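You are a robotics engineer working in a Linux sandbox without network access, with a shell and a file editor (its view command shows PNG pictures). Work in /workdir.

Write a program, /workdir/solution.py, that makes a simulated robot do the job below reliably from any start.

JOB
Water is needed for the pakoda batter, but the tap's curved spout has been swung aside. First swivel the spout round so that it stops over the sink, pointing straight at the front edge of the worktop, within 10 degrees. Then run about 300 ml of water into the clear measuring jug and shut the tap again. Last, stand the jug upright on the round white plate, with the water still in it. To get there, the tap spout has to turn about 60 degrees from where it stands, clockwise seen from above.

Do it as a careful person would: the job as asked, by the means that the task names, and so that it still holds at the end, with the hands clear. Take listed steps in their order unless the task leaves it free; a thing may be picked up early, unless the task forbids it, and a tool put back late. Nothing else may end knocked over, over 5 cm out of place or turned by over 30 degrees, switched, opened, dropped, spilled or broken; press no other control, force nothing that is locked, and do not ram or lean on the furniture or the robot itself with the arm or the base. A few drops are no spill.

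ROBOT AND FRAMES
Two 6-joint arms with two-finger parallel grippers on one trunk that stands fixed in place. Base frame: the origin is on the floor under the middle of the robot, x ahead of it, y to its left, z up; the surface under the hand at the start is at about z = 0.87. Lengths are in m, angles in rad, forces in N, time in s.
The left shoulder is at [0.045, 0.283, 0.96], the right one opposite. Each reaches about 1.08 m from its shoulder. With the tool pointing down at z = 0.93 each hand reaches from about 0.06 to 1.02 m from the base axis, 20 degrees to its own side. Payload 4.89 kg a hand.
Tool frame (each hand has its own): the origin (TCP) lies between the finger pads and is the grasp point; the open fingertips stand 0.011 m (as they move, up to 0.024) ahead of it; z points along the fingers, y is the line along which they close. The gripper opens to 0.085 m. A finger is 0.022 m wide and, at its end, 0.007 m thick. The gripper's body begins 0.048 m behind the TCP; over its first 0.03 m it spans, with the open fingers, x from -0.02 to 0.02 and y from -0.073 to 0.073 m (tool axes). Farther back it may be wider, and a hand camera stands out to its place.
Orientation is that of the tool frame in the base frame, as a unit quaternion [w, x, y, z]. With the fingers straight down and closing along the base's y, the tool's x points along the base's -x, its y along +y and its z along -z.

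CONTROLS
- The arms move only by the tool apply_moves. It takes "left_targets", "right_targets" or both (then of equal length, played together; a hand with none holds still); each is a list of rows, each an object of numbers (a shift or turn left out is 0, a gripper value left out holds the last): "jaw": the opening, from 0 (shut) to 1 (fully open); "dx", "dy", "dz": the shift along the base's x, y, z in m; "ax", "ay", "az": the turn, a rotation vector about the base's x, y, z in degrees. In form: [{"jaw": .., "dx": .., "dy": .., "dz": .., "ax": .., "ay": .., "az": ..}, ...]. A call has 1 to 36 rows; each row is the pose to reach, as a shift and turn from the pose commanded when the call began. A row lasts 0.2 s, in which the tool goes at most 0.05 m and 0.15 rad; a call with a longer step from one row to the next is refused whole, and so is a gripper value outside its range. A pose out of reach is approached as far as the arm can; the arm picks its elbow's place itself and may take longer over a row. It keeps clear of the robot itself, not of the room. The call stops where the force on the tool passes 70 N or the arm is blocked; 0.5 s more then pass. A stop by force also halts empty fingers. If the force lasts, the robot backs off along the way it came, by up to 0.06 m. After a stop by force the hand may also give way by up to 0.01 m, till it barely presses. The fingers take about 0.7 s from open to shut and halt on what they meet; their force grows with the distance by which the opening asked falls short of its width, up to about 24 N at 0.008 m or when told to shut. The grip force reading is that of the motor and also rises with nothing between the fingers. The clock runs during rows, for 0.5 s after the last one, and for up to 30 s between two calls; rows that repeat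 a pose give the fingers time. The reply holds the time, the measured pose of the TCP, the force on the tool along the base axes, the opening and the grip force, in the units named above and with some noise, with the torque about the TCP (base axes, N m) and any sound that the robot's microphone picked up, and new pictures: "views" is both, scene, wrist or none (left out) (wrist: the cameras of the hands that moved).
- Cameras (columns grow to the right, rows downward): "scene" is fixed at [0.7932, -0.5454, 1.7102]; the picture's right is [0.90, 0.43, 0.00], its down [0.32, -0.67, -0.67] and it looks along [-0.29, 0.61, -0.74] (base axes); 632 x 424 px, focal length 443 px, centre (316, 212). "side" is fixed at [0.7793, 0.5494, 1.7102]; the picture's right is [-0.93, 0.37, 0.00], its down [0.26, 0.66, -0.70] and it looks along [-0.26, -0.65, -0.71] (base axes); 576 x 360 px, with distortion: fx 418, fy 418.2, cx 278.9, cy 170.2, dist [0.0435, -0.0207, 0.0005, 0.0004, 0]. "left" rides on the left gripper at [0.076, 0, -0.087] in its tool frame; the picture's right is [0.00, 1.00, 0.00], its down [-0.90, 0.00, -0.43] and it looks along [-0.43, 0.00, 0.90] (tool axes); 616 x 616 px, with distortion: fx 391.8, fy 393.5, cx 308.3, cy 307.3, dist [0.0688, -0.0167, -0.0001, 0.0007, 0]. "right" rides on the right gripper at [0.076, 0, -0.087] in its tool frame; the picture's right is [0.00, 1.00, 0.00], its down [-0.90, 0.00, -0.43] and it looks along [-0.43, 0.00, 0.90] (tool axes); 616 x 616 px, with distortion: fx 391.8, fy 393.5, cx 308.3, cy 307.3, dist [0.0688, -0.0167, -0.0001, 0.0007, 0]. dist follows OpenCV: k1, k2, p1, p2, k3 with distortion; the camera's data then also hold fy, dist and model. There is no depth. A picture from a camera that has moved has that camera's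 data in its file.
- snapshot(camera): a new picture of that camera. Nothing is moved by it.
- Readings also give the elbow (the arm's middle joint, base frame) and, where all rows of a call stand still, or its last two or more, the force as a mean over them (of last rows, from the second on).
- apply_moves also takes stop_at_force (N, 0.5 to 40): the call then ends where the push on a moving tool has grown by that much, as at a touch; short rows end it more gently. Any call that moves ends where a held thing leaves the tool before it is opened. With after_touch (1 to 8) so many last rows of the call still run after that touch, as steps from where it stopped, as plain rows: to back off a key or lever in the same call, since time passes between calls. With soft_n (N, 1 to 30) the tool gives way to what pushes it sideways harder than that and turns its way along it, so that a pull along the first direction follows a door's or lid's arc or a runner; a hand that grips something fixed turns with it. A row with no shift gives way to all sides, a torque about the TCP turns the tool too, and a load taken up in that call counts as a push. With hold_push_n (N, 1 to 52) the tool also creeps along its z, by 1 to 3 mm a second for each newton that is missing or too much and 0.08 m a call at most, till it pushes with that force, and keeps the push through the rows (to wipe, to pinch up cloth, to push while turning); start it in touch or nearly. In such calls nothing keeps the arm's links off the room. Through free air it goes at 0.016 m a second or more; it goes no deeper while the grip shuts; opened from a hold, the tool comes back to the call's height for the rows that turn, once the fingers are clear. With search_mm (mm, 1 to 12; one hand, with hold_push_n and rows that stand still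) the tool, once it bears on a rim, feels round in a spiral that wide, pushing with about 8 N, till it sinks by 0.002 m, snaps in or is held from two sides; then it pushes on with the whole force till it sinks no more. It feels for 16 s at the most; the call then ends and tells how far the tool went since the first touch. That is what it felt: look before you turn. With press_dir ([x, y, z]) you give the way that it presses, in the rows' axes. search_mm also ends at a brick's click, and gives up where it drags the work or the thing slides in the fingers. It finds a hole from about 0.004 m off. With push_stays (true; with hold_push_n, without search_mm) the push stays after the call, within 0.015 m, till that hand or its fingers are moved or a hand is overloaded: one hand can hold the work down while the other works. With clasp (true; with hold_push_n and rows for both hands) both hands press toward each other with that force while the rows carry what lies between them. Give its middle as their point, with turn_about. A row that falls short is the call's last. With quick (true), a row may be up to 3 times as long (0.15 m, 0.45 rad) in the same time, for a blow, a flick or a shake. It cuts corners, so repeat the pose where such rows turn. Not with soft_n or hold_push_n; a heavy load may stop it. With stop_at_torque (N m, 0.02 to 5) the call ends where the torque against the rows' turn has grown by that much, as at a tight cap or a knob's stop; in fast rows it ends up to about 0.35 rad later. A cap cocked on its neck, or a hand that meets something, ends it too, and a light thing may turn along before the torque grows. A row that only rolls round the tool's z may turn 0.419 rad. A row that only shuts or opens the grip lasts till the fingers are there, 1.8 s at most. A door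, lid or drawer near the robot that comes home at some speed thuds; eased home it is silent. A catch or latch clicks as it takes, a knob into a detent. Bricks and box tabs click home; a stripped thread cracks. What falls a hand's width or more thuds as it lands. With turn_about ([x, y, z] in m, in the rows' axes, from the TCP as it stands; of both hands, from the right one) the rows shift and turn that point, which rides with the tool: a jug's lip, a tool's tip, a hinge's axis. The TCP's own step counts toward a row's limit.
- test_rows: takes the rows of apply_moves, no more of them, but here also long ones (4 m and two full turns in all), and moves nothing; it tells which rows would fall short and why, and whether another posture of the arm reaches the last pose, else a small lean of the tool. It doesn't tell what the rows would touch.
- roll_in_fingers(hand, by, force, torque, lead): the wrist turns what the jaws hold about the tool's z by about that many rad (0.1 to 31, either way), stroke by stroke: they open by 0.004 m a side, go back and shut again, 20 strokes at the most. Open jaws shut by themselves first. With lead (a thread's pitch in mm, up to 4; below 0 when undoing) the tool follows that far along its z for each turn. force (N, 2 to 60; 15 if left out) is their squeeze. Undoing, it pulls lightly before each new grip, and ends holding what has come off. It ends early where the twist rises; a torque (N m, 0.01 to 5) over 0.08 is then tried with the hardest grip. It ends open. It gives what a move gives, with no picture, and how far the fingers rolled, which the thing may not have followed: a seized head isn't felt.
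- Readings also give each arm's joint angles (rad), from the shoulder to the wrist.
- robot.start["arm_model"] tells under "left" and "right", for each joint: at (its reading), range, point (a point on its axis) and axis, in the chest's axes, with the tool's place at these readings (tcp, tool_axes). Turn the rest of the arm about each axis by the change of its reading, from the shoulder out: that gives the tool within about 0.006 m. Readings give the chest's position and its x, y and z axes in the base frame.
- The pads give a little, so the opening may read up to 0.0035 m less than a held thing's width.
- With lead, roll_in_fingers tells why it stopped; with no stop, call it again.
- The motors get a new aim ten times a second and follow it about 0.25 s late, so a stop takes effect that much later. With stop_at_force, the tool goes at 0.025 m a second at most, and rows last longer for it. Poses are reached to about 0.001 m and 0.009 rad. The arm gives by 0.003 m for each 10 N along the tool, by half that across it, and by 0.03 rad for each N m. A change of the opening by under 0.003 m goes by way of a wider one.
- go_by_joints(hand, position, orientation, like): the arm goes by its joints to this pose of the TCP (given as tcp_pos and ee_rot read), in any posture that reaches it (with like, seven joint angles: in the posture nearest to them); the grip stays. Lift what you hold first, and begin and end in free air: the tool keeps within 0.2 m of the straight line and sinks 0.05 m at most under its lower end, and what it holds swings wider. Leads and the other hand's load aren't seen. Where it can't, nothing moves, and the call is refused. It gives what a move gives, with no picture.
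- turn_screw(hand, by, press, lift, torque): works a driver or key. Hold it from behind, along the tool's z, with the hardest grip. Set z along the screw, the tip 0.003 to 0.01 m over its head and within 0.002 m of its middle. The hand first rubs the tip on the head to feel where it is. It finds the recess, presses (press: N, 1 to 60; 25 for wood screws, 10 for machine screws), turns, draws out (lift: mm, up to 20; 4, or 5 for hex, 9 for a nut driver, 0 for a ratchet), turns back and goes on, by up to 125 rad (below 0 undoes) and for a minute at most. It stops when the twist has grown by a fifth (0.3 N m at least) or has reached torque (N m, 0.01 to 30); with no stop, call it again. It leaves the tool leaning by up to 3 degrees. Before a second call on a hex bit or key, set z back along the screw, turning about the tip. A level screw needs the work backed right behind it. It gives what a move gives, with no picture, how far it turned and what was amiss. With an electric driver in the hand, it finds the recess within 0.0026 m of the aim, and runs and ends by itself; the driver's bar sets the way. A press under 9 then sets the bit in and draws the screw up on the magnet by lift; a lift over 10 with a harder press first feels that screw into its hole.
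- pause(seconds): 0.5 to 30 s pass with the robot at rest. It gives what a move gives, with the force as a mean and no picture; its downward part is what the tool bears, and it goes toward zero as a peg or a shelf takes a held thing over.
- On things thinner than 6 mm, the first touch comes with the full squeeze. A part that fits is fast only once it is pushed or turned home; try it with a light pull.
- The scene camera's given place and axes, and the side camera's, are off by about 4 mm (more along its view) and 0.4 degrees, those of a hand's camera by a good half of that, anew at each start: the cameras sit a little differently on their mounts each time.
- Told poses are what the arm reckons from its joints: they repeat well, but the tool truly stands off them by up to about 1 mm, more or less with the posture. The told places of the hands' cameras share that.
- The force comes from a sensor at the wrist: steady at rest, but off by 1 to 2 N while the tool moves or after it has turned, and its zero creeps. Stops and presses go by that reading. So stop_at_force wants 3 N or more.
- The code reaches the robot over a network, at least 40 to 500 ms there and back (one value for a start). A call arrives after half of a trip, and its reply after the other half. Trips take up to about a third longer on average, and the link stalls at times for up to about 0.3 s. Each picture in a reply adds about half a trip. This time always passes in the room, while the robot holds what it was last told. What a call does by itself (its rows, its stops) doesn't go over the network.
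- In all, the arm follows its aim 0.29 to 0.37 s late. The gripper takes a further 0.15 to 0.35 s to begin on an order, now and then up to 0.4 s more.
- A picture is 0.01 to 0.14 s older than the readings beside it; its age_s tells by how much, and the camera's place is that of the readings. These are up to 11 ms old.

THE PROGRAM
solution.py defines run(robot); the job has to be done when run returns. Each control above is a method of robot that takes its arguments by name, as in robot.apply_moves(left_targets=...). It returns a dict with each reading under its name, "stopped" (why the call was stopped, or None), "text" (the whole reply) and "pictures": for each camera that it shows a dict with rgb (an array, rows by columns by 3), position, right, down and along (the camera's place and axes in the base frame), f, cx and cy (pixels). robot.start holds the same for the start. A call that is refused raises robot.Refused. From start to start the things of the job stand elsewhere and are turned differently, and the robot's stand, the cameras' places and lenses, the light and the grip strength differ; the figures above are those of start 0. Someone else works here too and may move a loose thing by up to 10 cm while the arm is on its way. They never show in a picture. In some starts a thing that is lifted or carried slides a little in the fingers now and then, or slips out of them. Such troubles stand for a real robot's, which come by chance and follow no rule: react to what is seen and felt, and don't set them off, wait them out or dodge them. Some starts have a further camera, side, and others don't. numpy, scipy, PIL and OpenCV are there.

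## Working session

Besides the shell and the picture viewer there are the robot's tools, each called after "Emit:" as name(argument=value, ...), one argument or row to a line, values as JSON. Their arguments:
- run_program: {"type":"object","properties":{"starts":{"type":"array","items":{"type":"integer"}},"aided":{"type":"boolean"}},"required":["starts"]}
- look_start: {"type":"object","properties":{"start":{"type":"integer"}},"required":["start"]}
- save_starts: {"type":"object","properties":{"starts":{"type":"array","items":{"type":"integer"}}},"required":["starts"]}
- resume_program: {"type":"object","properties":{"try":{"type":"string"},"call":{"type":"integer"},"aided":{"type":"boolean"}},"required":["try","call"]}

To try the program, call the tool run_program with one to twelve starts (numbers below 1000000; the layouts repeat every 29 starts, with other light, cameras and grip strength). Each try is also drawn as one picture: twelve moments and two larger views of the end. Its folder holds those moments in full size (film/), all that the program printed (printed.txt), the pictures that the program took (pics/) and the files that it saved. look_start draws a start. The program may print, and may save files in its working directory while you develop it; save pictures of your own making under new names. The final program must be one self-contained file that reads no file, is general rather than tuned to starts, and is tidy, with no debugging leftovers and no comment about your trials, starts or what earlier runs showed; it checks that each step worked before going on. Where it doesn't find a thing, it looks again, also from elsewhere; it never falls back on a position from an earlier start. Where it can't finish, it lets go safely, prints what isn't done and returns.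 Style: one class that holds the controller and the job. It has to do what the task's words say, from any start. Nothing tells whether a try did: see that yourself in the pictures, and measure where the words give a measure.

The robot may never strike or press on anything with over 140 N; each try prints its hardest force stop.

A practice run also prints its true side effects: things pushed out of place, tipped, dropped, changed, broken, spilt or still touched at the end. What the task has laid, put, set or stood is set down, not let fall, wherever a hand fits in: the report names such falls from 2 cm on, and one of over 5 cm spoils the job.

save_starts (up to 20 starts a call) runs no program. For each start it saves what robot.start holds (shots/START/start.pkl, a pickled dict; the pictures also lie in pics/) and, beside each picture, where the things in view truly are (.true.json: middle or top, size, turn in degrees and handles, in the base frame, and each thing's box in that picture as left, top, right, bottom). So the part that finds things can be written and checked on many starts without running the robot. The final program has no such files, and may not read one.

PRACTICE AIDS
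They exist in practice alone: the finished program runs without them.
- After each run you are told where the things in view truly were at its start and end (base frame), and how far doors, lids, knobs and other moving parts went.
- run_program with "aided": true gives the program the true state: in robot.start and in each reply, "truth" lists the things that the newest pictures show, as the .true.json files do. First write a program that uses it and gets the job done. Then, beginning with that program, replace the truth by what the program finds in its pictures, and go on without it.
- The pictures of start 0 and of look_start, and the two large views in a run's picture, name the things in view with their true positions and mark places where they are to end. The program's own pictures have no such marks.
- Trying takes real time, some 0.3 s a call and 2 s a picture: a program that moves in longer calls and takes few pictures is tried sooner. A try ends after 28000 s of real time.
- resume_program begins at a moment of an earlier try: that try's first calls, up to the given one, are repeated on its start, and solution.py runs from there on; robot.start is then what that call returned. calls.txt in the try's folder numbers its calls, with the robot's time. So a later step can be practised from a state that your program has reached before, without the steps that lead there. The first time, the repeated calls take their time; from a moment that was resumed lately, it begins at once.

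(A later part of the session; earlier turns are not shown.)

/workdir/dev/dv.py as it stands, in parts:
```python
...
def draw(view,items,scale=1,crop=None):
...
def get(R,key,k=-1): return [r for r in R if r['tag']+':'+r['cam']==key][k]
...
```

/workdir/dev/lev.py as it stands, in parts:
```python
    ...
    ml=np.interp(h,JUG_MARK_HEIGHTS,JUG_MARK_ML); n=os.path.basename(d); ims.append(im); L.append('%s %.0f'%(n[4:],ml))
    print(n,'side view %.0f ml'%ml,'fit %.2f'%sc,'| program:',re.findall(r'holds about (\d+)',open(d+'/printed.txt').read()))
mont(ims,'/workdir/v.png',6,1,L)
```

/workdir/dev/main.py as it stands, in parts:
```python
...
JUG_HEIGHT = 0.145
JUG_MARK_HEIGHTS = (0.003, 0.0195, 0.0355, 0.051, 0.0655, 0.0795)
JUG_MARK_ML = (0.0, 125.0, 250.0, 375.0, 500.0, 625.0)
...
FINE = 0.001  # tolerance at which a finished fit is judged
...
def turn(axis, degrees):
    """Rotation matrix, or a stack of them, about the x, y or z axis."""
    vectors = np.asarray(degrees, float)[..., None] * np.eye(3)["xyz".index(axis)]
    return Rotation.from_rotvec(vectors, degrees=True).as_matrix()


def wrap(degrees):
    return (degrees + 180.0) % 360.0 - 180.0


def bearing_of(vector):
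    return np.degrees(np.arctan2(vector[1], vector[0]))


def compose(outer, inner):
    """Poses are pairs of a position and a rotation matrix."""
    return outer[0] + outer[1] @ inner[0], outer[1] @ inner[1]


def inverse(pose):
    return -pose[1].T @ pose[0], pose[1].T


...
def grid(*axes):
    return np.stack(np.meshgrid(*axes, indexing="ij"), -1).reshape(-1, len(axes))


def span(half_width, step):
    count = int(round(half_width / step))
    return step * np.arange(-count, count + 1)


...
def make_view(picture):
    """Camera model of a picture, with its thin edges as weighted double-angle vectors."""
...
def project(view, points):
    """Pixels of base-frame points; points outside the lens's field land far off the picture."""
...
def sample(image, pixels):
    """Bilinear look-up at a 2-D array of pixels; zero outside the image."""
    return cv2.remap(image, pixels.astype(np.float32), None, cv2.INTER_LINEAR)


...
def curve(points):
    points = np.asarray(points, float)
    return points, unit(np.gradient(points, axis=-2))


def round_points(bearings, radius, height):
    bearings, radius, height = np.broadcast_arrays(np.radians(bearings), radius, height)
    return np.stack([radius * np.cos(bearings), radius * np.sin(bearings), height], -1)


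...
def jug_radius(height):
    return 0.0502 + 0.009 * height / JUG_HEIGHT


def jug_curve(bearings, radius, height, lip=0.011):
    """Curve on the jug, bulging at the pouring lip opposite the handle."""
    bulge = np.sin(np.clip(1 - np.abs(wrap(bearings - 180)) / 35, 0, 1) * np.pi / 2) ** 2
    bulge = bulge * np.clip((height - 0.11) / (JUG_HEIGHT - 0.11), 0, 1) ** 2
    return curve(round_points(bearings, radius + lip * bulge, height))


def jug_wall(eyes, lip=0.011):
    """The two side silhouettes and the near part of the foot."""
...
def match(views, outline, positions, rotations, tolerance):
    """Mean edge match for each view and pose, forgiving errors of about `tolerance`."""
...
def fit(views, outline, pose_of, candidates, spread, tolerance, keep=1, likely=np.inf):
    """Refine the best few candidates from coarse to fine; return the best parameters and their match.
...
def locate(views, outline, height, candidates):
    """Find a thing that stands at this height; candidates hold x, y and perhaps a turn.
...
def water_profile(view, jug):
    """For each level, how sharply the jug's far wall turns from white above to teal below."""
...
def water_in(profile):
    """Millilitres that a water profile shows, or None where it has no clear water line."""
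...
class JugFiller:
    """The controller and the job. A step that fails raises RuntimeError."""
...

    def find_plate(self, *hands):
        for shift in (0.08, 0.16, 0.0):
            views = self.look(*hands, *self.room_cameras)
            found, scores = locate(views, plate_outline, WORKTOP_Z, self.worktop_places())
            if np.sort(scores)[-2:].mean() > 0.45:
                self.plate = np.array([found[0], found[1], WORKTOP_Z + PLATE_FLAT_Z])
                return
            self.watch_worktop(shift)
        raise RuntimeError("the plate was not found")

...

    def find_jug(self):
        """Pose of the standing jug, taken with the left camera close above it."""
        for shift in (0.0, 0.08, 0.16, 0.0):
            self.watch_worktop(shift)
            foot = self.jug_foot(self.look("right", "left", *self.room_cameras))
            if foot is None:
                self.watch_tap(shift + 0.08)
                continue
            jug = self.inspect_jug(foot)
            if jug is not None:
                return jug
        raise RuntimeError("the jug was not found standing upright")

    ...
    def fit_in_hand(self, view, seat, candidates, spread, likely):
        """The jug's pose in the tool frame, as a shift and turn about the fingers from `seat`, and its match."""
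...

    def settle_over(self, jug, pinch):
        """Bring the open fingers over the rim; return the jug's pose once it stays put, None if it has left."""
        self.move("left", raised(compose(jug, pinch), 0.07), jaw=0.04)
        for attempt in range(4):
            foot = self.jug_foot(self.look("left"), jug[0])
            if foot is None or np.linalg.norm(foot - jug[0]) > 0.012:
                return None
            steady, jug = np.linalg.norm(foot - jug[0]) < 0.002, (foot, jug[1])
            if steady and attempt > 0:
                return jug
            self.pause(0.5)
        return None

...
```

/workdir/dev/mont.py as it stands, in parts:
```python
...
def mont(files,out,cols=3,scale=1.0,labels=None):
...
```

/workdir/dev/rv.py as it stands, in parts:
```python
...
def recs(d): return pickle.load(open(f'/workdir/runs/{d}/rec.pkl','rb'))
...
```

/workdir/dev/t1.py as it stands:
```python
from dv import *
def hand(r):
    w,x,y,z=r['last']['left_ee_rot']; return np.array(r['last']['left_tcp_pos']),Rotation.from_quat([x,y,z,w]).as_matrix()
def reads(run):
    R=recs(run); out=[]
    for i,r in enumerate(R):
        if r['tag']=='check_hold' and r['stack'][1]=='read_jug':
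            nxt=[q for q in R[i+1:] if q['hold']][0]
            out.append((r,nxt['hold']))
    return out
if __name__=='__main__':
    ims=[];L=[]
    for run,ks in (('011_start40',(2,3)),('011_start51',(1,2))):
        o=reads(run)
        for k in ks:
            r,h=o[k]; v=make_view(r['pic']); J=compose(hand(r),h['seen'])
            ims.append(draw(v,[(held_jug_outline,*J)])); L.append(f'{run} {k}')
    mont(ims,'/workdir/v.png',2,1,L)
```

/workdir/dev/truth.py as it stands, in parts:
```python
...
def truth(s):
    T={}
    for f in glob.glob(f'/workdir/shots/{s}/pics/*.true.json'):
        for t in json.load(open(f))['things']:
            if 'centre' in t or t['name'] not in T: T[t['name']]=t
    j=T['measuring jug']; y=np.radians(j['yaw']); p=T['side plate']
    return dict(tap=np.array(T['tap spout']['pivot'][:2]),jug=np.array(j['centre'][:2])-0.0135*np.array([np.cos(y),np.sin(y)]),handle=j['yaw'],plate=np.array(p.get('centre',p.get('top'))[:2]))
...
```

View /workdir/v.png

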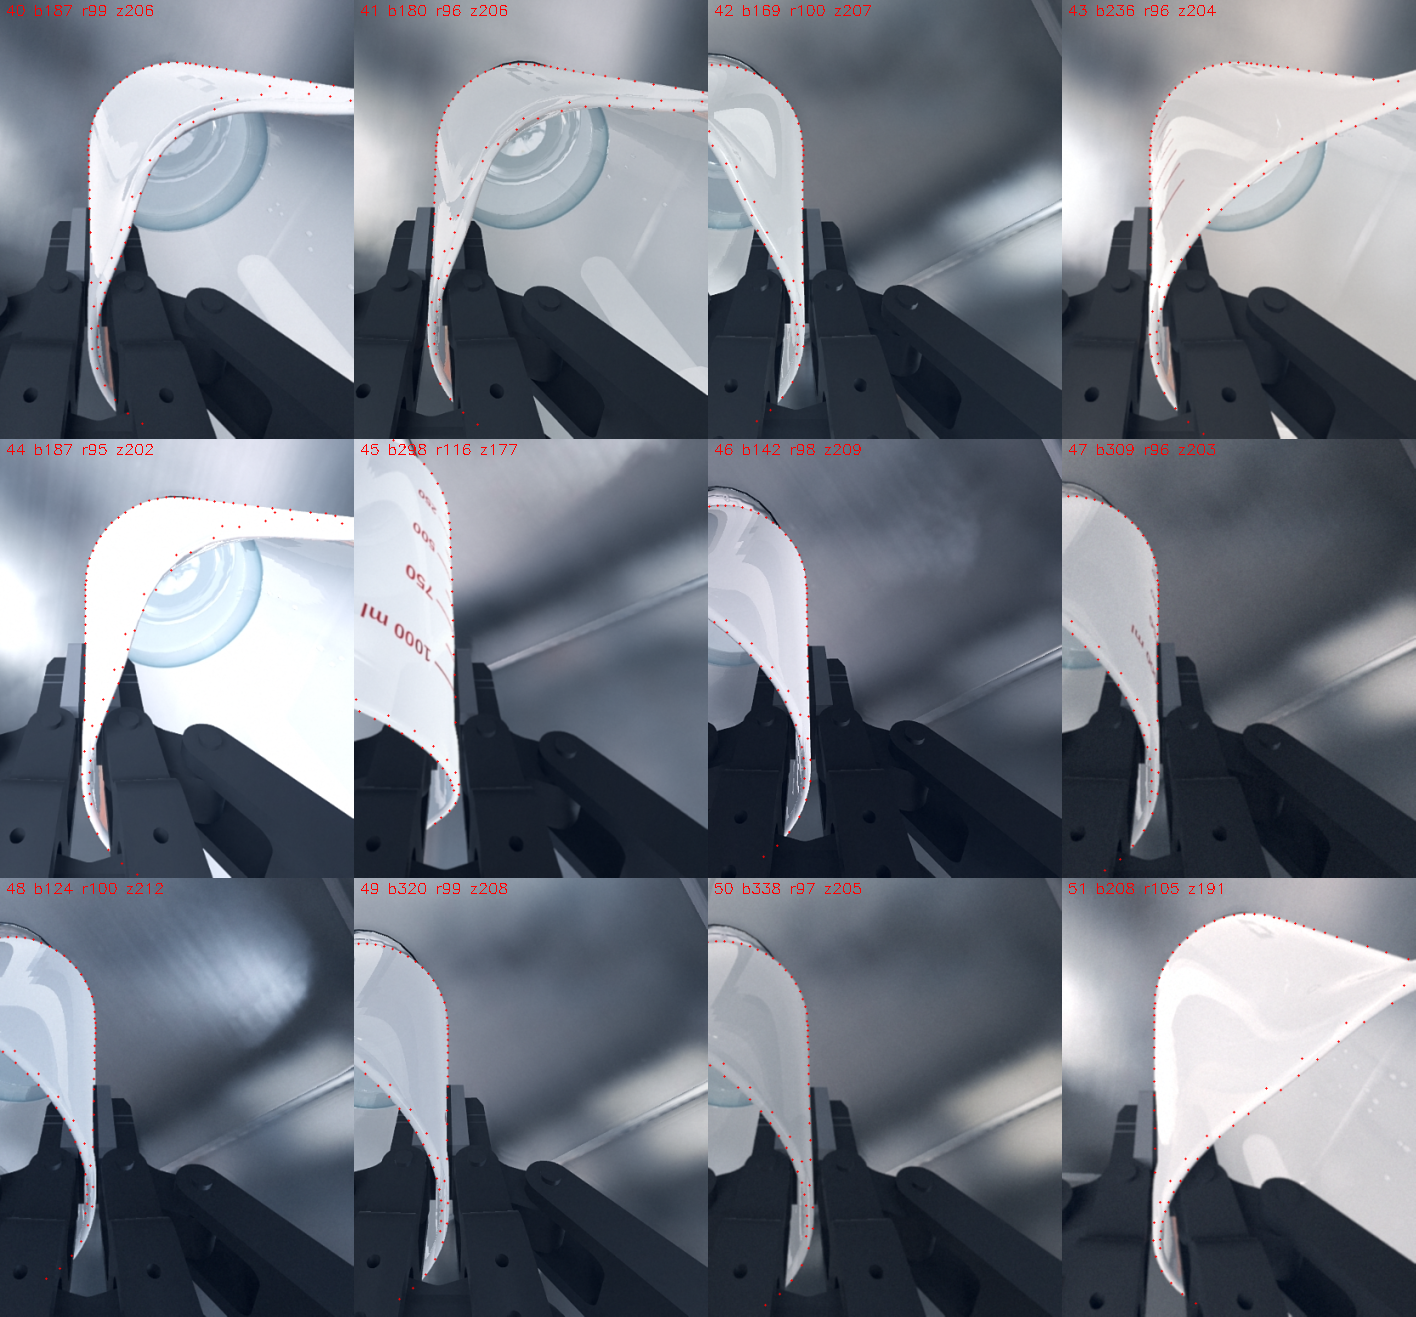

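```bash
cd /workdir/dev; cat > t3.py <<'E'
from t1 import *
import main
from scipy.optimize import minimize
# rim profile seen from the hand: unwrap (bearing, radius) at rim height
ims=[];L=[]
for s in (40,41,44,42,46,43,48,51):
    run='011_start%d'%s; R=recs(run)
    r=[q for q in R if q['tag']=='inspect_jug' and q['cam']=='left'][-1]
    import re
    log=open(f'/workdir/runs/{run}/log.txt').read().split('\n')
    k=[i for i,l in enumerate(log) if 'best_turn jug_outline' in l][-1]
    h=float(log[k].split('jug_outline')[1].split()[0]); xy=[float(x) for x in re.findall(r'\[([^\]]*)\]',log[k-1])[1].split()]
    v=make_view(r['pic']); J=np.array([*xy,0.87]),turn('z',h)
    g=grid(np.arange(-0.085,0.105,0.0005),np.arange(-0.075,0.075,0.0005)).reshape(380,300,2)
    P=J[0]+np.dstack([g,np.full(g.shape[:2],0.145)])@J[1].T
    im=sample(v.rgb,project(v,P))[...,::-1]; lo,hi=np.percentile(im,[20,99.5]); im=np.clip((im-lo)/(hi-lo)*255,0,255).astype(np.uint8).copy()
    for p in jug_curve(np.arange(0,360,6.),0.0596,0.145)[0]: cv2.circle(im,(int((p[1]+0.075)/0.0005),int((p[0]+0.085)/0.0005)),1,(0,0,255),-1)
    eye=J[1].T@(v.eye-J[0]); ims.append(im); L.append(f'{s} b{bearing_of(eye)%360:.0f}')
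mont(ims,'/workdir/v.png',4,1.1,L)
E
python3 t3.py
```

```text
(no output)
```

View /workdir/v.png

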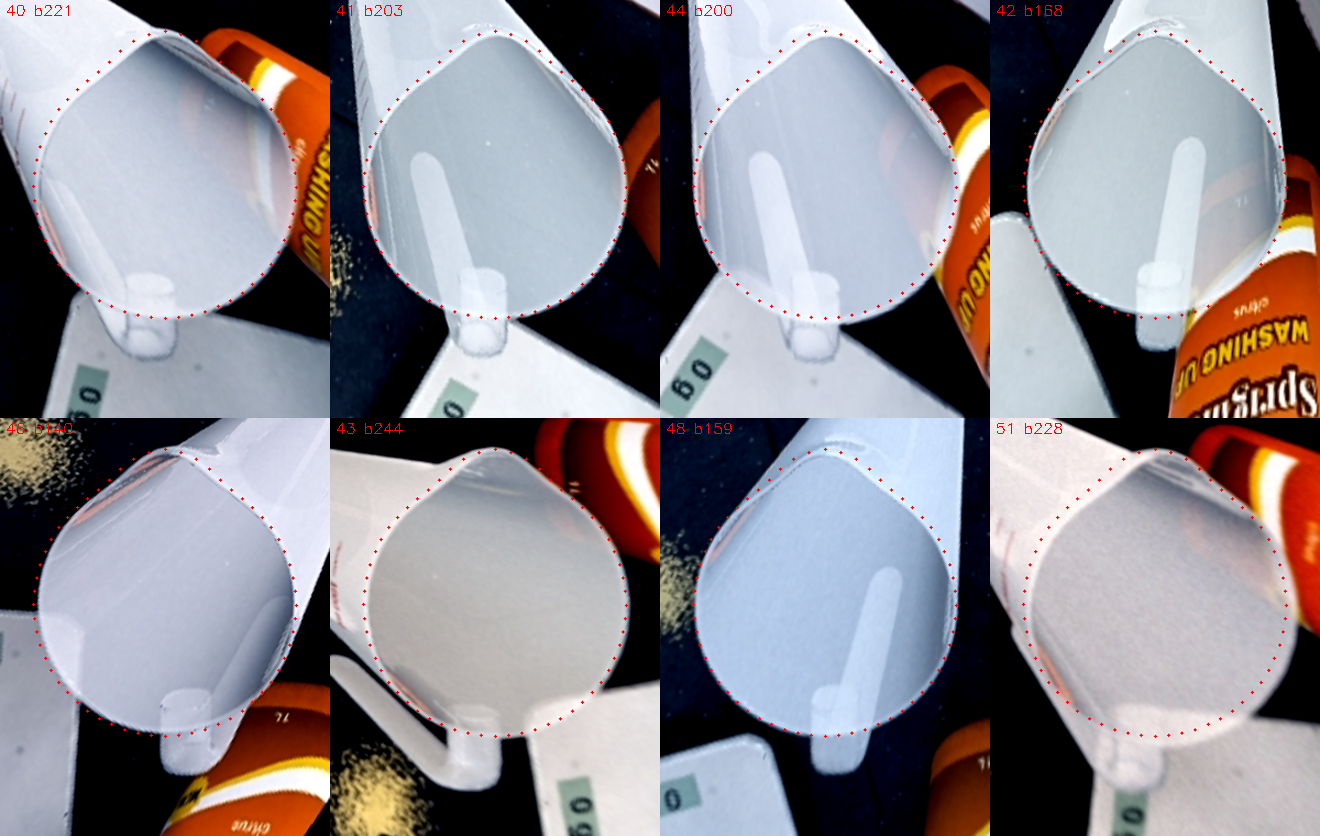

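```bash
cd /workdir/dev; nproc; cat > t4.py <<'E'
from t1 import *
import main, itertools
from multiprocessing import Pool
D=[]
for s in range(40,52):
    o=reads('011_start%d'%s); r,h=o[1]; D.append((s,make_view(r['pic']),hand(r),h['seen']))
def mk(lip,width,dip,ri,ro,pw):
    def jc(b,radius,height):
        bulge=np.sin(np.clip(1-np.abs(wrap(b-180))/width,0,1)*np.pi/2)**pw
        return curve(round_points(b,radius+lip*bulge,height-dip*bulge))
    def out(eyes):
        facing=bearing_of(eyes.T)[:,None]
        return jug_wall(eyes)+[jc(facing+np.linspace(-57,57,32),ri,JUG_HEIGHT),jc(facing+np.linspace(-92,92,26),ro,JUG_HEIGHT-0.001)]
    return out
def one(args,d):
    s,v,H,seat=d
    def pose_of(p):
        sp=Rotation.from_rotvec(p[:,3:],degrees=True).as_matrix()
        return H[0]+(sp@seat[0]+p[:,:3])@H[1].T,H[1]@sp@seat[1]
    b,sc=fit([v],mk(*args),pose_of,np.zeros(6),[0.002,0.001,0.002,1,1.5,2],0.002,1)
    return b,sc,pose_of(b[None])
def ev(args): return [one(args,d)[1] for d in D]
if __name__=='__main__':
    A=[(l,w,d,0.058,0.0596,2) for l in (0.007,0.009,0.011,0.013) for w in (28,35,42) for d in (-0.002,0,0.003)]
    with Pool(4) as p: R=np.array(p.map(ev,A))
    for k in np.argsort(-R.mean(1))[:14]: print(A[k],R[k].mean().round(3),R[k].round(2))
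    k=A.index((0.011,35,0,0.058,0.0596,2)); print('now',R[k].mean(),R[k].round(2))
E
time OMP_NUM_THREADS=1 python3 t4.py
```

```text
2
(0.011, 28, -0.002, 0.058, 0.0596, 2) 0.706 [0.72 0.75 0.74 0.69 0.66 0.63 0.74 0.74 0.73 0.75 0.68 0.65]
(0.009, 35, 0.003, 0.058, 0.0596, 2) 0.704 [0.69 0.71 0.74 0.71 0.62 0.63 0.77 0.74 0.75 0.75 0.68 0.68]
(0.011, 28, 0, 0.058, 0.0596, 2) 0.701 [0.71 0.73 0.74 0.71 0.65 0.63 0.73 0.74 0.71 0.75 0.68 0.66]
(0.011, 35, 0, 0.058, 0.0596, 2) 0.7 [0.68 0.71 0.73 0.71 0.62 0.63 0.74 0.74 0.75 0.75 0.68 0.68]
(0.009, 28, 0.003, 0.058, 0.0596, 2) 0.699 [0.72 0.7  0.72 0.71 0.66 0.63 0.76 0.74 0.71 0.75 0.68 0.63]
(0.009, 42, 0.003, 0.058, 0.0596, 2) 0.699 [0.66 0.71 0.73 0.71 0.6  0.63 0.76 0.74 0.75 0.75 0.68 0.68]
(0.011, 35, 0.003, 0.058, 0.0596, 2) 0.699 [0.69 0.7  0.73 0.71 0.62 0.63 0.74 0.74 0.75 0.75 0.68 0.66]
(0.009, 28, 0, 0.058, 0.0596, 2) 0.699 [0.69 0.7  0.73 0.69 0.63 0.63 0.75 0.74 0.74 0.75 0.68 0.65]
(0.013, 35, -0.002, 0.058, 0.0596, 2) 0.696 [0.69 0.69 0.72 0.71 0.62 0.63 0.74 0.74 0.73 0.75 0.68 0.67]
(0.011, 35, -0.002, 0.058, 0.0596, 2) 0.694 [0.67 0.71 0.71 0.71 0.6  0.63 0.75 0.74 0.73 0.75 0.68 0.66]
(0.007, 28, 0.003, 0.058, 0.0596, 2) 0.694 [0.69 0.72 0.7  0.69 0.61 0.63 0.75 0.74 0.71 0.75 0.68 0.66]
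(0.009, 35, 0, 0.058, 0.0596, 2) 0.693 [0.65 0.68 0.71 0.71 0.6  0.63 0.76 0.74 0.75 0.75 0.68 0.66]
(0.011, 28, 0.003, 0.058, 0.0596, 2) 0.693 [0.69 0.71 0.75 0.71 0.58 0.63 0.72 0.74 0.74 0.75 0.68 0.62]
(0.007, 35, 0.003, 0.058, 0.0596, 2) 0.692 [0.67 0.67 0.71 0.71 0.59 0.63 0.74 0.74 0.75 0.75 0.68 0.67]
now 0.6998616507817864 [0.68 0.71 0.73 0.71 0.62 0.63 0.74 0.74 0.75 0.75 0.68 0.68]
real	0m24.589s
user	0m45.123s
sys	0m0.850s
```

```bash
cd /workdir/dev; for s in 40 41 42 43 44 45 46 47 48 49 50 51; do grep -m1 fit_in_hand ../runs/011_start$s/log.txt; done; cat > t5.py <<'E'
from t1 import *
ims=[];L=[]
for s in range(40,52):
    R=recs('011_start%d'%s); c=R[-1]['pic']['position']+np.array([0.1,0.22,-0.17])
    for r in (get(R,'jug_is_on_plate:right'),R[-1]):
        v=make_view(r['pic']); u=project(v,c+[0,0,0.06]).astype(int); k=80 if r['tag']!='level' else 140
        ims.append(cv2.resize(r['pic']['rgb'][u[1]-k:u[1]+k,u[0]-k:u[0]+k,::-1],(240,240),interpolation=cv2.INTER_CUBIC)); L.append(str(s))
mont(ims,'/workdir/v.png',6,1,L)
E
python3 t5.py
```

```text
[ 50.3] fit_in_hand [ 1. -1. -1.] [ 1.  0. -0.] 0.69 w 0.0042
[ 72.7] fit_in_hand [-2. -4. -1.] [ 0.  0. -3.] 0.73 w 0.0037
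[ 50.7] fit_in_hand [0. 1. 1.] [ 0. -0. -2.] 0.71 w 0.0044
[ 55.8] fit_in_hand [ 2.  0. -2.] [ 0. -0. -0.] 0.71 w 0.0036
[ 59.5] fit_in_hand [ 3. -2. -3.] [ 0. -0.  0.] 0.68 w 0.004
[ 67.5] fit_in_hand [-0.  3. -3.] [ 0. -1. -1.] 0.66 w 0.0053
[ 53.2] fit_in_hand [3. 2. 2.] [ 0. -1. -5.] 0.73 w 0.0049
[ 54.4] fit_in_hand [ 1.  1. -3.] [-0.  0.  1.] 0.69 w 0.0041
[ 62.0] fit_in_hand [ 2. -0. -1.] [ 0. -0. -1.] 0.72 w 0.0037
[ 51.5] fit_in_hand [ 0. -1.  0.] [ 0. -0. -0.] 0.72 w 0.0052
[ 68.9] fit_in_hand [-0.  2. -1.] [-1.  0. -0.] 0.69 w 0.0049
[ 66.4] fit_in_hand [ 3.  0. -8.] [ 0. -0.  4.] 0.65 w 0.0045
```

View /workdir/v.png

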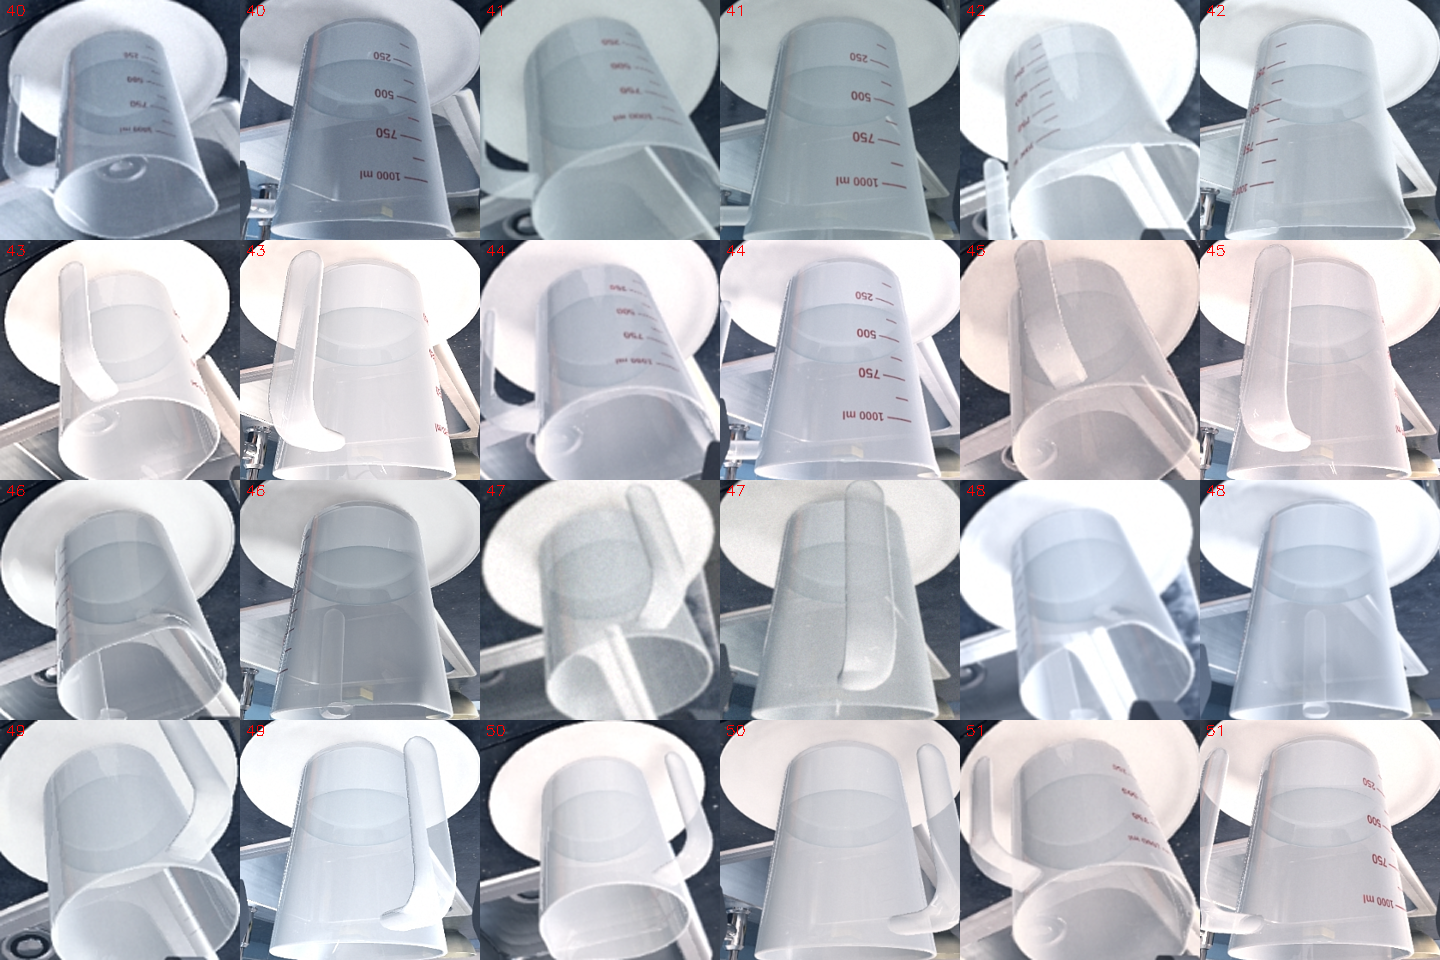

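```bash
cd /workdir/dev; ls ../runs/011_start40 ../runs/011_start40/pics | tail -22; cat ../runs/011_start40/pics/$(ls ../runs/011_start40/pics | grep json | tail -1) | head -c 900; echo; tail -5 ../runs/011_start40/calls.txt; cat > gauge.py <<'E'
from dv import *
def gauge(v,c):
    po=lambda q:(c+q,turn('z',0*q[:,0]))
    q,sc=fit([v],jug_body_outline,po,grid(span(0.02,0.004),span(0.02,0.004),span(0.006,0.003)),[0.002]*3,0.003,3); J=c+q
    b=bearing_of(v.eye-J); H=np.arange(0.015,0.07,0.00025)[:,None]; out=[]; prof=[]
    for a,sg in ((np.linspace(-50,50,120),-1),(np.linspace(130,230,120),1)):
        im=sample(v.rgb,project(v,J+round_points(b+a,jug_radius(H)-0.0017,H))); g=np.log(im[...,0]+5)
        s=sg*np.median(gaussian_filter1d(gaussian_filter1d(g,3,axis=1),3,axis=0,order=1),axis=1); prof.append(s)
    best=max(((prof[0][i]+prof[1][k],i,k) for i in range(len(H)) for k in range(max(0,i-16),min(len(H),i+17))))
    hs=H[best[1],0],H[best[2],0]
    return [np.interp(h,JUG_MARK_HEIGHTS,JUG_MARK_ML) for h in (*hs,np.mean(hs))],J,np.mean(hs),sc
if __name__=='__main__':
    import re
    for run in ['010_start31','010_start32']+['011_start%d'%s for s in range(40,52)]:
        R=recs(run); c=R[-1]['pic']['position']+np.array([0.1,0.22,-0.17]); o=[]
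        for r in (get(R,'jug_is_on_plate:right'),R[-1]):
            ml,J,h,sc=gauge(make_view(r['pic']),c); o.append('%3.0f %3.0f -> %3.0f (z %.3f %.2f)'%(*ml,J[2],sc))
        print(run,*o,re.findall(r'holds about (\d+)',open(f'../runs/{run}/printed.txt').read()),sep=' | ')
E
python3 gauge.py
```

```text
092_left.json
092_left.png
093_scene.json
093_scene.png
094_side.json
094_side.png
102_right.json
102_right.png
103_left.json
103_left.png
104_scene.json
104_scene.png
105_side.json
105_side.png
106_right.json
106_right.png
107_left.json
107_left.png
108_scene.json
108_scene.png
110_right.json
110_right.png
{"position": [0.4271, -0.3787, 1.0459], "right": [-0.9115, 0.4114, 0.0027], "down": [0.1845, 0.403, 0.8964], "along": [0.3676, 0.8176, -0.4432], "f": 391.8, "cx": 308.3, "cy": 307.3, "fy": 393.5, "dist": [0.0688, -0.0167, -0.0001, 0.0007, 0], "model": "radial", "age_s": 0.032}
90 132.9 s snapshot
91 133.0 s snapshot
92 133.2 s snapshot
93 135.9 s apply_moves
94 135.9 s snapshot
010_start31 | 310 310 -> 310 (z 0.877 0.61) | 304 304 -> 304 (z 0.877 0.64) | ['300']
010_start32 | 300 290 -> 295 (z 0.877 0.53) | 300 292 -> 296 (z 0.877 0.61) | ['298']
011_start40 | 280 270 -> 275 (z 0.873 0.68) | 278 270 -> 274 (z 0.873 0.71) | ['290']
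011_start41 | 321 304 -> 313 (z 0.880 0.71) | 315 306 -> 310 (z 0.879 0.67) | ['306']
011_start42 | 276 276 -> 276 (z 0.873 0.59) | 292 282 -> 287 (z 0.877 0.59) | ['292']
011_start43 | 315 306 -> 310 (z 0.878 0.63) | 317 308 -> 313 (z 0.877 0.53) | ['310']
011_start44 | 308 300 -> 304 (z 0.873 0.70) | 278 288 -> 283 (z 0.875 0.63) | ['298']
011_start45 | 317 304 -> 310 (z 0.874 0.61) | 276 282 -> 279 (z 0.875 0.55) | ['300']
011_start46 | 292 286 -> 289 (z 0.876 0.62) | 294 288 -> 291 (z 0.877 0.66) | ['296']
011_start47 | 298 290 -> 294 (z 0.880 0.61) | 296 294 -> 295 (z 0.877 0.63) | ['296']
011_start48 | 288 292 -> 290 (z 0.873 0.66) | 296 288 -> 292 (z 0.877 0.59) | ['290']
011_start49 | 315 294 -> 304 (z 0.873 0.67) | 315 304 -> 309 (z 0.874 0.66) | ['313']
011_start50 | 317 308 -> 313 (z 0.876 0.70) | 321 313 -> 317 (z 0.877 0.68) | ['304']
011_start51 | 341 329 -> 335 (z 0.875 0.66) | 335 331 -> 333 (z 0.876 0.60) | ['343']
```

```bash
cd /workdir/runs; for s in 40 41 42 43 44 45 46 47 48 49 50 51; do echo -n "$s: "; awk '/best_turn jug_outline/{printf " H%s |",$NF} /locate jug_body/{n=split($0,a,"["); printf " [%s",a[n]} /plan_pinch/{printf " P"} END{print ""}' 011_start$s/log.txt; done; for s in 40 41 42 43 44 45 46 47 48 49 50 51; do echo -n "$s: "; grep fit_in_hand 011_start$s/log.txt | awk '{printf "%s ",$(NF-2)}'; grep "locate plate" 011_start$s/log.txt | awk '{n=split($0,a,"["); printf " [%s",a[n]} END{print ""}'; done; grep -h -E "locate sink|spout_out|lever_out" 011*/log.txt | awk '{n=split($0,a,"["); if (/sink/) printf " [%s",a[n]; else printf " %s:%s",$(NF-1),$NF} /\[ *0.0\]/{print ""}'
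```

```text
40:  [0.73 0.73 0.75 0.77] [0.77] H0.76 | P [0.71] [0.71] [0.61] [0.66 0.6  0.72]
41:  [0.67 0.79 0.72 0.69] [0.81] H0.76 | P [0.62] [0.69 0.63 0.7  0.7 ] [0.83] H0.76 | P [0.8] [0.8] [0.6] [0.65 0.67 0.62]
42:  [0.69 0.74 0.7  0.64] [0.79] H0.74 | P [0.62] [0.6] [0.57] [0.58 0.46 0.78]
43:  [0.76 0.63 0.69 0.68] [0.69] H0.77 | P [0.6] [0.61] [0.6] [0.63 0.58 0.74]
44:  [0.79 0.69 0.69 0.59] [0.69] H0.72 | P [0.55] [0.54] [0.55] [0.56] [0.67 0.51 0.66]
45:  [0.75 0.67 0.75 0.62] [0.63] H0.71 | P [0.57] [0.58] [0.53] [0.6  0.55 0.73]
46:  [0.76 0.76 0.8  0.69] [0.73] H0.76 | P [0.5] [0.5] [0.55] [0.62 0.52 0.67]
47:  [0.65 0.64 0.74 0.75] [0.65] H0.69 | P [0.64] [0.62] [0.57] [0.57 0.54 0.78]
48:  [0.72 0.75 0.71 0.75] [0.8] H0.73 | P [0.55] [0.75 0.55 0.65 0.41] [0.82] H0.73 | P [0.63] [0.64] [0.57] [0.64 0.46 0.68]
49:  [0.76 0.68 0.65 0.76] [0.74] H0.72 | P [0.68] [0.7] [0.57] [0.62 0.56 0.79]
50:  [0.74 0.58 0.82 0.85] [0.75] H0.7 | P [0.7] [0.7] [0.58] [0.7  0.71 0.67]
51:  [0.78 0.63 0.83 0.73] [0.54] H0.69 | P [0.48] [0.77 0.51 0.85 0.75] [0.53] H0.7 | P [0.47] [0.47] [0.45] [0.66 0.4  0.47]
40: 0.69 0.71 0.71 0.67 0.59 0.7 0.7 0.69 0.68 0.71 0.69 0.67 0.67  [0.84 0.87 0.35] [0.62 0.74 0.8  0.86] [0.62 0.81 0.8  0.55]
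41: 0.73 0.74 0.7 0.62 0.68 0.7 0.7 0.68 0.68 0.68 0.69 0.62  [0.84 0.95 0.93] [0.65 0.71 0.79 0.79] [0.72 0.84 0.83 0.82]
42: 0.71 0.72 0.7 0.74 0.72 0.73 0.73 0.73 0.73 0.71 0.7 0.66  [0.85 0.94 0.72] [0.71 0.55 0.76 0.6 ] [0.78 0.65 0.8  0.6 ]
43: 0.71 0.73 0.71 0.63 0.68 0.69 0.71 0.7 0.67 0.7 0.7 0.64  [0.99 0.9  0.91] [0.78 0.55 0.71 0.75] [0.76 0.74 0.77 0.79]
44: 0.68 0.68 0.68 0.62 0.69 0.69 0.62 0.65 0.68 0.66 0.68 0.58  [0.87 0.97 0.81] [0.68 0.52 0.78 0.8 ] [0.75 0.75 0.84 0.79]
45: 0.66 0.66 0.67 0.66 0.63 0.62 0.62 0.63 0.62 0.61 0.62 0.65 0.63  [0.9  0.88 0.86] [0.73 0.37 0.69 0.7 ] [0.77 0.78 0.75 0.81]
46: 0.73 0.74 0.73 0.73 0.74 0.74 0.75 0.74 0.74 0.74 0.73 0.71  [0.9  0.92 0.91] [0.8  0.49 0.74 0.78] [0.78 0.65 0.8  0.75]
47: 0.69 0.69 0.7 0.69 0.7 0.71 0.69 0.73 0.72 0.71 0.7 0.7 0.68  [0.91 0.96 0.96] [0.75 0.5  0.83 0.79] [0.72 0.75 0.81 0.8 ]
48: 0.72 0.72 0.69 0.67 0.73 0.71 0.75 0.75 0.72 0.72 0.69 0.67  [0.83 0.83 0.62] [0.75 0.64 0.68 0.78] [0.77 0.69 0.71 0.73]
49: 0.72 0.73 0.73 0.7 0.68 0.73 0.73 0.75 0.73 0.73 0.73 0.7 0.67  [0.7  0.93 0.91] [0.54 0.46 0.7  0.78] [0.61 0.75 0.83 0.77]
50: 0.69 0.67 0.66 0.62 0.63 0.64 0.64 0.68 0.66 0.65 0.65 0.64 0.52  [0.92 0.93 0.76] [0.73 0.51 0.82 0.75] [0.75 0.79 0.85 0.87]
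51: 0.65 0.64 0.66 0.62 0.67 0.65 0.68 0.67 0.67 0.67 0.64 0.38  [0.94 0.93 0.94] [0.7  0.36 0.75 0.74] [0.8  0.46 0.73 0.82]
 [0.75 0.23 0.5  0.47]
 [0.62 0.75 0.23 0.5  0.47] 58.5:0.61 -1.5:0.7 -4.0:0.98 -4.0:0.98 [0.8  0.29 0.56 0.63]
 [0.66 0.8  0.29 0.56 0.63] 60.0:0.57 0.0:0.69 -2.0:0.93 -2.0:0.93 [0.62 0.29 0.47 0.61]
 [0.62 0.62 0.29 0.47 0.61] 60.0:0.54 0.0:0.68 -4.0:1.0 0.0:1.0 [0.75 0.37 0.56 0.65]
 [0.62 0.75 0.37 0.56 0.65] 60.0:0.6 -1.5:0.7 -1.0:1.05 -4.0:1.04 [0.66 0.35 0.55 0.78]
 [0.6  0.66 0.35 0.55 0.78] 60.0:0.55 0.0:0.69 0.0:0.97 0.0:0.97 [0.65 0.26 0.62 0.75]
 [0.57 0.65 0.26 0.62 0.75] 58.5:0.55 -1.5:0.72 -3.0:0.99 -2.0:1.0 [0.46 0.4  0.55 0.8 ]
 [0.64 0.46 0.4  0.55 0.8 ] 60.0:0.63 0.0:0.65 -2.0:0.99 -1.0:0.98 [0.65 0.24 0.59 0.74]
 [0.57 0.65 0.24 0.59 0.74] 60.0:0.58 -1.5:0.64 -1.0:0.95 -2.0:0.95 [0.6  0.34 0.59 0.59]
 [0.61 0.6  0.34 0.59 0.59] 60.0:0.56 -1.5:0.62 -2.0:0.97 0.0:0.94 [0.65 0.33 0.57 0.74]
 [0.66 0.65 0.33 0.57 0.74] 60.0:0.53 0.0:0.7 -1.0:0.98 -1.0:1.0 [0.75 0.32 0.6  0.46]
 [0.62 0.75 0.32 0.6  0.46] 60.0:0.57 0.0:0.64 -1.0:1.01 -2.0:1.0 [0.42 0.21 0.48 0.67]
 [0.51 0.42 0.21 0.48 0.67] 60.0:0.49 -1.5:0.63 -3.0:1.02 -3.0:1.0
```

```bash
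cd /workdir/dev; cat > t6.py <<'E'
from t1 import *
import re
ims=[];L=[]
for s,tag in ((51,'inspect_jug'),(51,'settle_over'),(51,'pinch'),(46,'settle_over'),(44,'settle_over'),(51,'check_hold')):
    R=recs('011_start%d'%s); r=[q for q in R if q['tag']==tag and q['cam']=='left'][-1]; v=make_view(r['pic'])
    if tag=='check_hold':
        J=compose(hand(r),r['hold']['seen']); ims.append(draw(v,[(held_jug_outline,*J)])); L.append(f'{s} {tag}'); continue
    c={51:[0.7319,-0.2018],46:truth(17)['jug'],44:truth(15)['jug']}[s]
    f,sc=locate([v],jug_body_outline,0.87,np.array(c)+grid(span(0.13,0.01),span(0.13,0.01)))
    ims.append(draw(v,[(jug_body_outline,[*f,0.87],np.eye(3))])); L.append(f'{s} {tag} {sc[0]:.2f}')
mont(ims,'/workdir/v.png',3,0.75,L)
E
python3 t6.py
```

```text
(no output)
```

View /workdir/v.png

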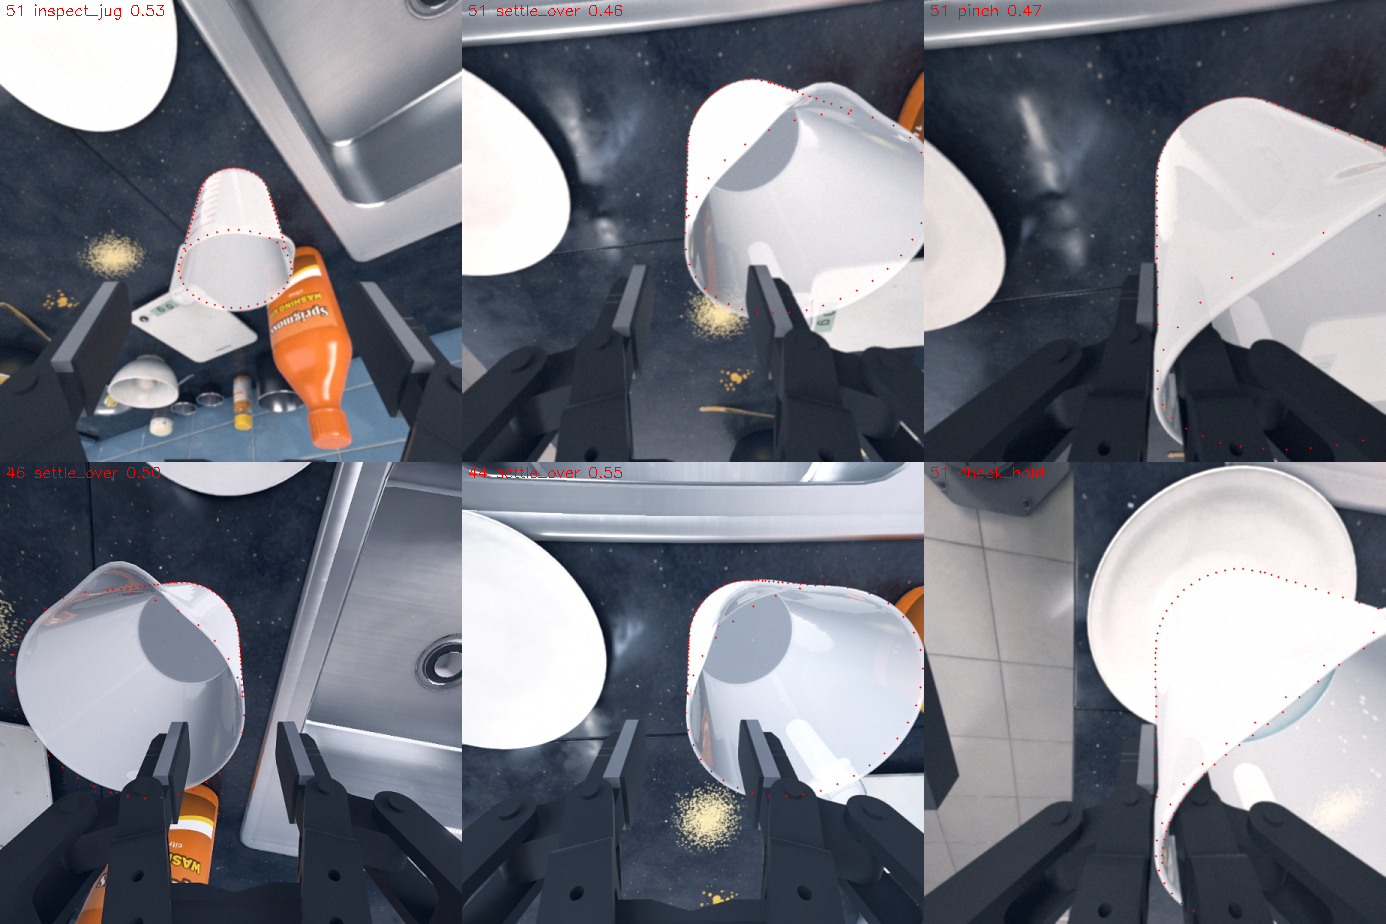

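```bash
cd /workdir/dev; cat > t7.py <<'E'
from t1 import *
for s in range(40,52):
    R=recs('011_start%d'%s); t=truth(s%29); tap=t['tap']
    fp=[make_view(r['pic']) for r in R if r['tag']=='find_plate'][:3]
    fj=[make_view(r['pic']) for r in R if r['tag']=='find_jug'][:4]
    wt=tap+grid(np.arange(-0.56,0.0,0.012),np.arange(-0.8,-0.15,0.012))
    sk=tap+grid(np.arange(-0.38,-0.1,0.012),span(0.18,0.012))
    a=locate(fp,jug_body_outline,0.87,wt); b=locate(fj,jug_body_outline,0.698,sk); c=locate(fp,jug_body_outline,0.876,t['plate']+grid(span(0.13,0.01),span(0.13,0.01)))
    st=[make_view(r['pic']) for r in R if r['tag']=='find_plate' and r['cam']=='left'][-1:]
    print(s,'worktop',a[0]-tap,a[1].round(2),'sink',b[1].round(2),'plate',c[1].round(2))
E
python3 t7.py
```

```text
40 worktop [-0.002 -0.359] [0.19 0.19 0.27] sink [0.1  0.16 0.23 0.2 ] plate [0.11 0.28 0.37]
41 worktop [-0.012 -0.358] [0.2  0.28 0.26] sink [0.05 0.26 0.33 0.33] plate [0.15 0.25 0.18]
42 worktop [-0.002 -0.351] [0.23 0.21 0.27] sink [0.13 0.24 0.34 0.13] plate [0.17 0.15 0.22]
43 worktop [-0.376 -0.179] [0.22 0.16 0.28] sink [0.11 0.24 0.25 0.32] plate [0.16 0.13 0.24]
44 worktop [-0.004 -0.219] [0.21 0.31 0.31] sink [0.12 0.15 0.28 0.24] plate [0.12 0.16 0.19]
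45 worktop [-0.004 -0.214] [0.2  0.33 0.26] sink [0.1  0.1  0.23 0.16] plate [0.11 0.18 0.19]
46 worktop [ 0.001 -0.353] [0.26 0.23 0.21] sink [0.16 0.07 0.25 0.24] plate [0.15 0.25 0.12]
47 worktop [-0.007 -0.169] [0.11 0.26 0.31] sink [0.16 0.07 0.3  0.28] plate [0.17 0.18 0.21]
48 worktop [-0.002 -0.354] [0.2  0.32 0.26] sink [0.1  0.15 0.29 0.23] plate [0.24 0.16 0.35]
49 worktop [ 0.001 -0.364] [0.21 0.2  0.27] sink [0.18 0.1  0.26 0.21] plate [0.14 0.18 0.18]
50 worktop [-0.05  -0.509] [0.11 0.3  0.22] sink [0.35 0.24 0.17 0.  ] plate [0.24 0.2  0.08]
51 worktop [-0.001 -0.359] [0.24 0.25 0.3 ] sink [0.14 0.16 0.27 0.21] plate [0.14 0.17 0.23]
```

```bash
cd /workdir/dev; cat > t8.py <<'E'
from t1 import *
import sys
class Fake: pass
def sim(s):
    R=recs('011_start%d'%s); j=JugFiller.__new__(JugFiller); out=[]; seen=None
    for r in R:
        if r['tag']!='check_hold': continue
        j.reply=r['last']; first=r['hold']['first']; seen=seen or first; v=make_view(r['pic'])
        slides=grid(span(0.012,0.003),[0],np.arange(-0.003,0.034,0.003),[0],span(26,2),span(3,3))
        new,sc=j.fit_in_hand(v,first,slides,[0.002,0.0007,0.002,0.7,1.5,1.5],[0.01,0.001,0.015,2,15,4])
        J=compose(hand(r),seen); un=match([v],held_jug_outline,J[0][None],J[1][None],FINE).mean()
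        d=compose(new,inverse(seen)); ang=np.degrees(Rotation.from_matrix(d[1]).magnitude())
        take=sc>max(0.33,un+0.08)
        o='%.2f/%.2f(%.0f,%.0f)%s'%(un,sc,np.linalg.norm(d[0])*1000,ang,'*' if take else '')
        if take: seen=new
        if r['stack'][1]=='read_jug':
            p=water_profile(v,compose(hand(r),seen))
            if not any('W' in x for x in out): empty=p; o+='W'
            else: w=water_in(p-empty); o+='W%s'%(w and round(w))
        out.append(o)
    return '%d '%s+' '.join(out)
from multiprocessing import Pool
with Pool(2) as p: print('\n'.join(p.map(sim,range(40,52))))
E
OMP_NUM_THREADS=1 python3 t8.py
```

```text
40 0.67/0.71(1,1) 0.70/0.71(1,1) 0.61/0.67(2,1) 0.64/0.59(11,2) 0.66/0.70(2,1) 0.68/0.70(2,1)W 0.59/0.69(2,1)*W219 0.67/0.68(0,0)W292 0.65/0.71(3,1)W284 0.64/0.69(3,1)W282 0.60/0.67(3,1) 0.60/0.67(3,1)
41 0.70/0.74(1,0) 0.68/0.70(0,0) 0.60/0.62(2,1) 0.67/0.68(1,1) 0.67/0.70(1,0)W 0.56/0.70(1,0)*W180 0.55/0.68(2,1)*W306 0.68/0.68(0,1)W302 0.68/0.68(0,0)W302 0.62/0.69(2,1) 0.59/0.62(1,1)
42 0.58/0.72(1,0)* 0.58/0.70(1,1)* 0.68/0.74(3,2) 0.68/0.72(2,2) 0.66/0.73(1,1)W 0.68/0.73(2,2)W189 0.66/0.73(1,1)W286 0.70/0.73(1,1)W278 0.70/0.71(2,2)W278 0.65/0.70(1,1) 0.61/0.66(0,0)
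43 0.69/0.73(1,0) 0.67/0.71(1,0) 0.59/0.63(1,1) 0.62/0.68(1,0) 0.64/0.69(1,0)W 0.62/0.71(1,0)*W191 0.69/0.70(0,0)W310 0.67/0.67(0,0)W298 0.69/0.70(0,0)W298 0.69/0.70(1,0) 0.58/0.64(1,0)
44 0.63/0.68(2,1) 0.63/0.68(2,0) 0.54/0.62(2,1) 0.66/0.69(2,0) 0.63/0.69(2,0)W 0.49/0.62(2,0)*W184 0.64/0.65(1,0)W296 0.65/0.68(1,0)W294 0.63/0.66(1,0)W294 0.62/0.68(1,1) 0.44/0.58(2,0)*
45 0.62/0.66(0,1) 0.57/0.67(1,1)* 0.48/0.66(1,0)* 0.50/0.63(0,1)* 0.49/0.62(1,0)* 0.59/0.62(1,1)W 0.58/0.63(0,0)W189 0.56/0.62(0,0)W296 0.55/0.61(1,1)W294 0.56/0.62(0,1)W294 0.59/0.65(1,1) 0.28/0.63(1,2)*
46 0.64/0.74(1,0)* 0.54/0.73(1,0)* 0.61/0.73(1,0)* 0.68/0.74(1,1) 0.74/0.74(1,1)W 0.75/0.75(1,0)W162 0.72/0.74(1,0)W294 0.71/0.74(1,0)W284 0.71/0.74(1,0)W282 0.72/0.73(0,0) 0.68/0.71(2,1)
47 0.65/0.69(1,0) 0.59/0.70(1,0)* 0.40/0.69(2,1)* 0.48/0.70(0,1)* 0.62/0.71(1,0)* 0.69/0.69(1,0)W 0.63/0.73(3,1)*W205 0.71/0.72(0,0)W294 0.66/0.71(4,1)W284 0.66/0.70(0,0)W284 0.67/0.70(0,0) 0.56/0.68(2,1)*
48 0.68/0.72(1,0) 0.32/0.69(8,1)* 0.66/0.67(1,0) 0.72/0.73(3,0) 0.63/0.71(2,0)*W 0.72/0.75(3,1)W225 0.70/0.75(5,1)W317 0.70/0.72(3,1)W304 0.70/0.72(3,1)W304 0.59/0.69(2,1)* 0.66/0.67(1,1)
49 0.67/0.73(1,1) 0.69/0.73(0,0) 0.47/0.70(3,1)* 0.64/0.68(1,1) 0.72/0.73(2,0) 0.70/0.73(3,1)W 0.70/0.75(2,1)W201 0.61/0.73(2,0)*W313 0.69/0.73(4,1)W302 0.72/0.73(1,1)W300 0.67/0.70(2,2) 0.65/0.67(1,1)
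50 0.64/0.67(1,0) 0.61/0.66(1,1) 0.52/0.62(1,2)* 0.46/0.63(0,1)* 0.46/0.64(1,1)* 0.62/0.64(1,0)W 0.66/0.68(0,0)W176 0.64/0.66(0,0)W300 0.58/0.65(1,0)W300 0.60/0.65(1,1)W300 0.62/0.64(0,0) 0.40/0.52(1,1)*
51 0.60/0.64(1,1) 0.23/0.66(2,3)* 0.58/0.62(1,0) 0.64/0.67(0,0) 0.63/0.65(1,0)W 0.62/0.68(1,0)WNone 0.59/0.67(1,0)W339 0.59/0.67(0,0)*W331 0.68/0.67(0,0)W331 0.58/0.64(0,0) 0.37/0.38(1,1)
```

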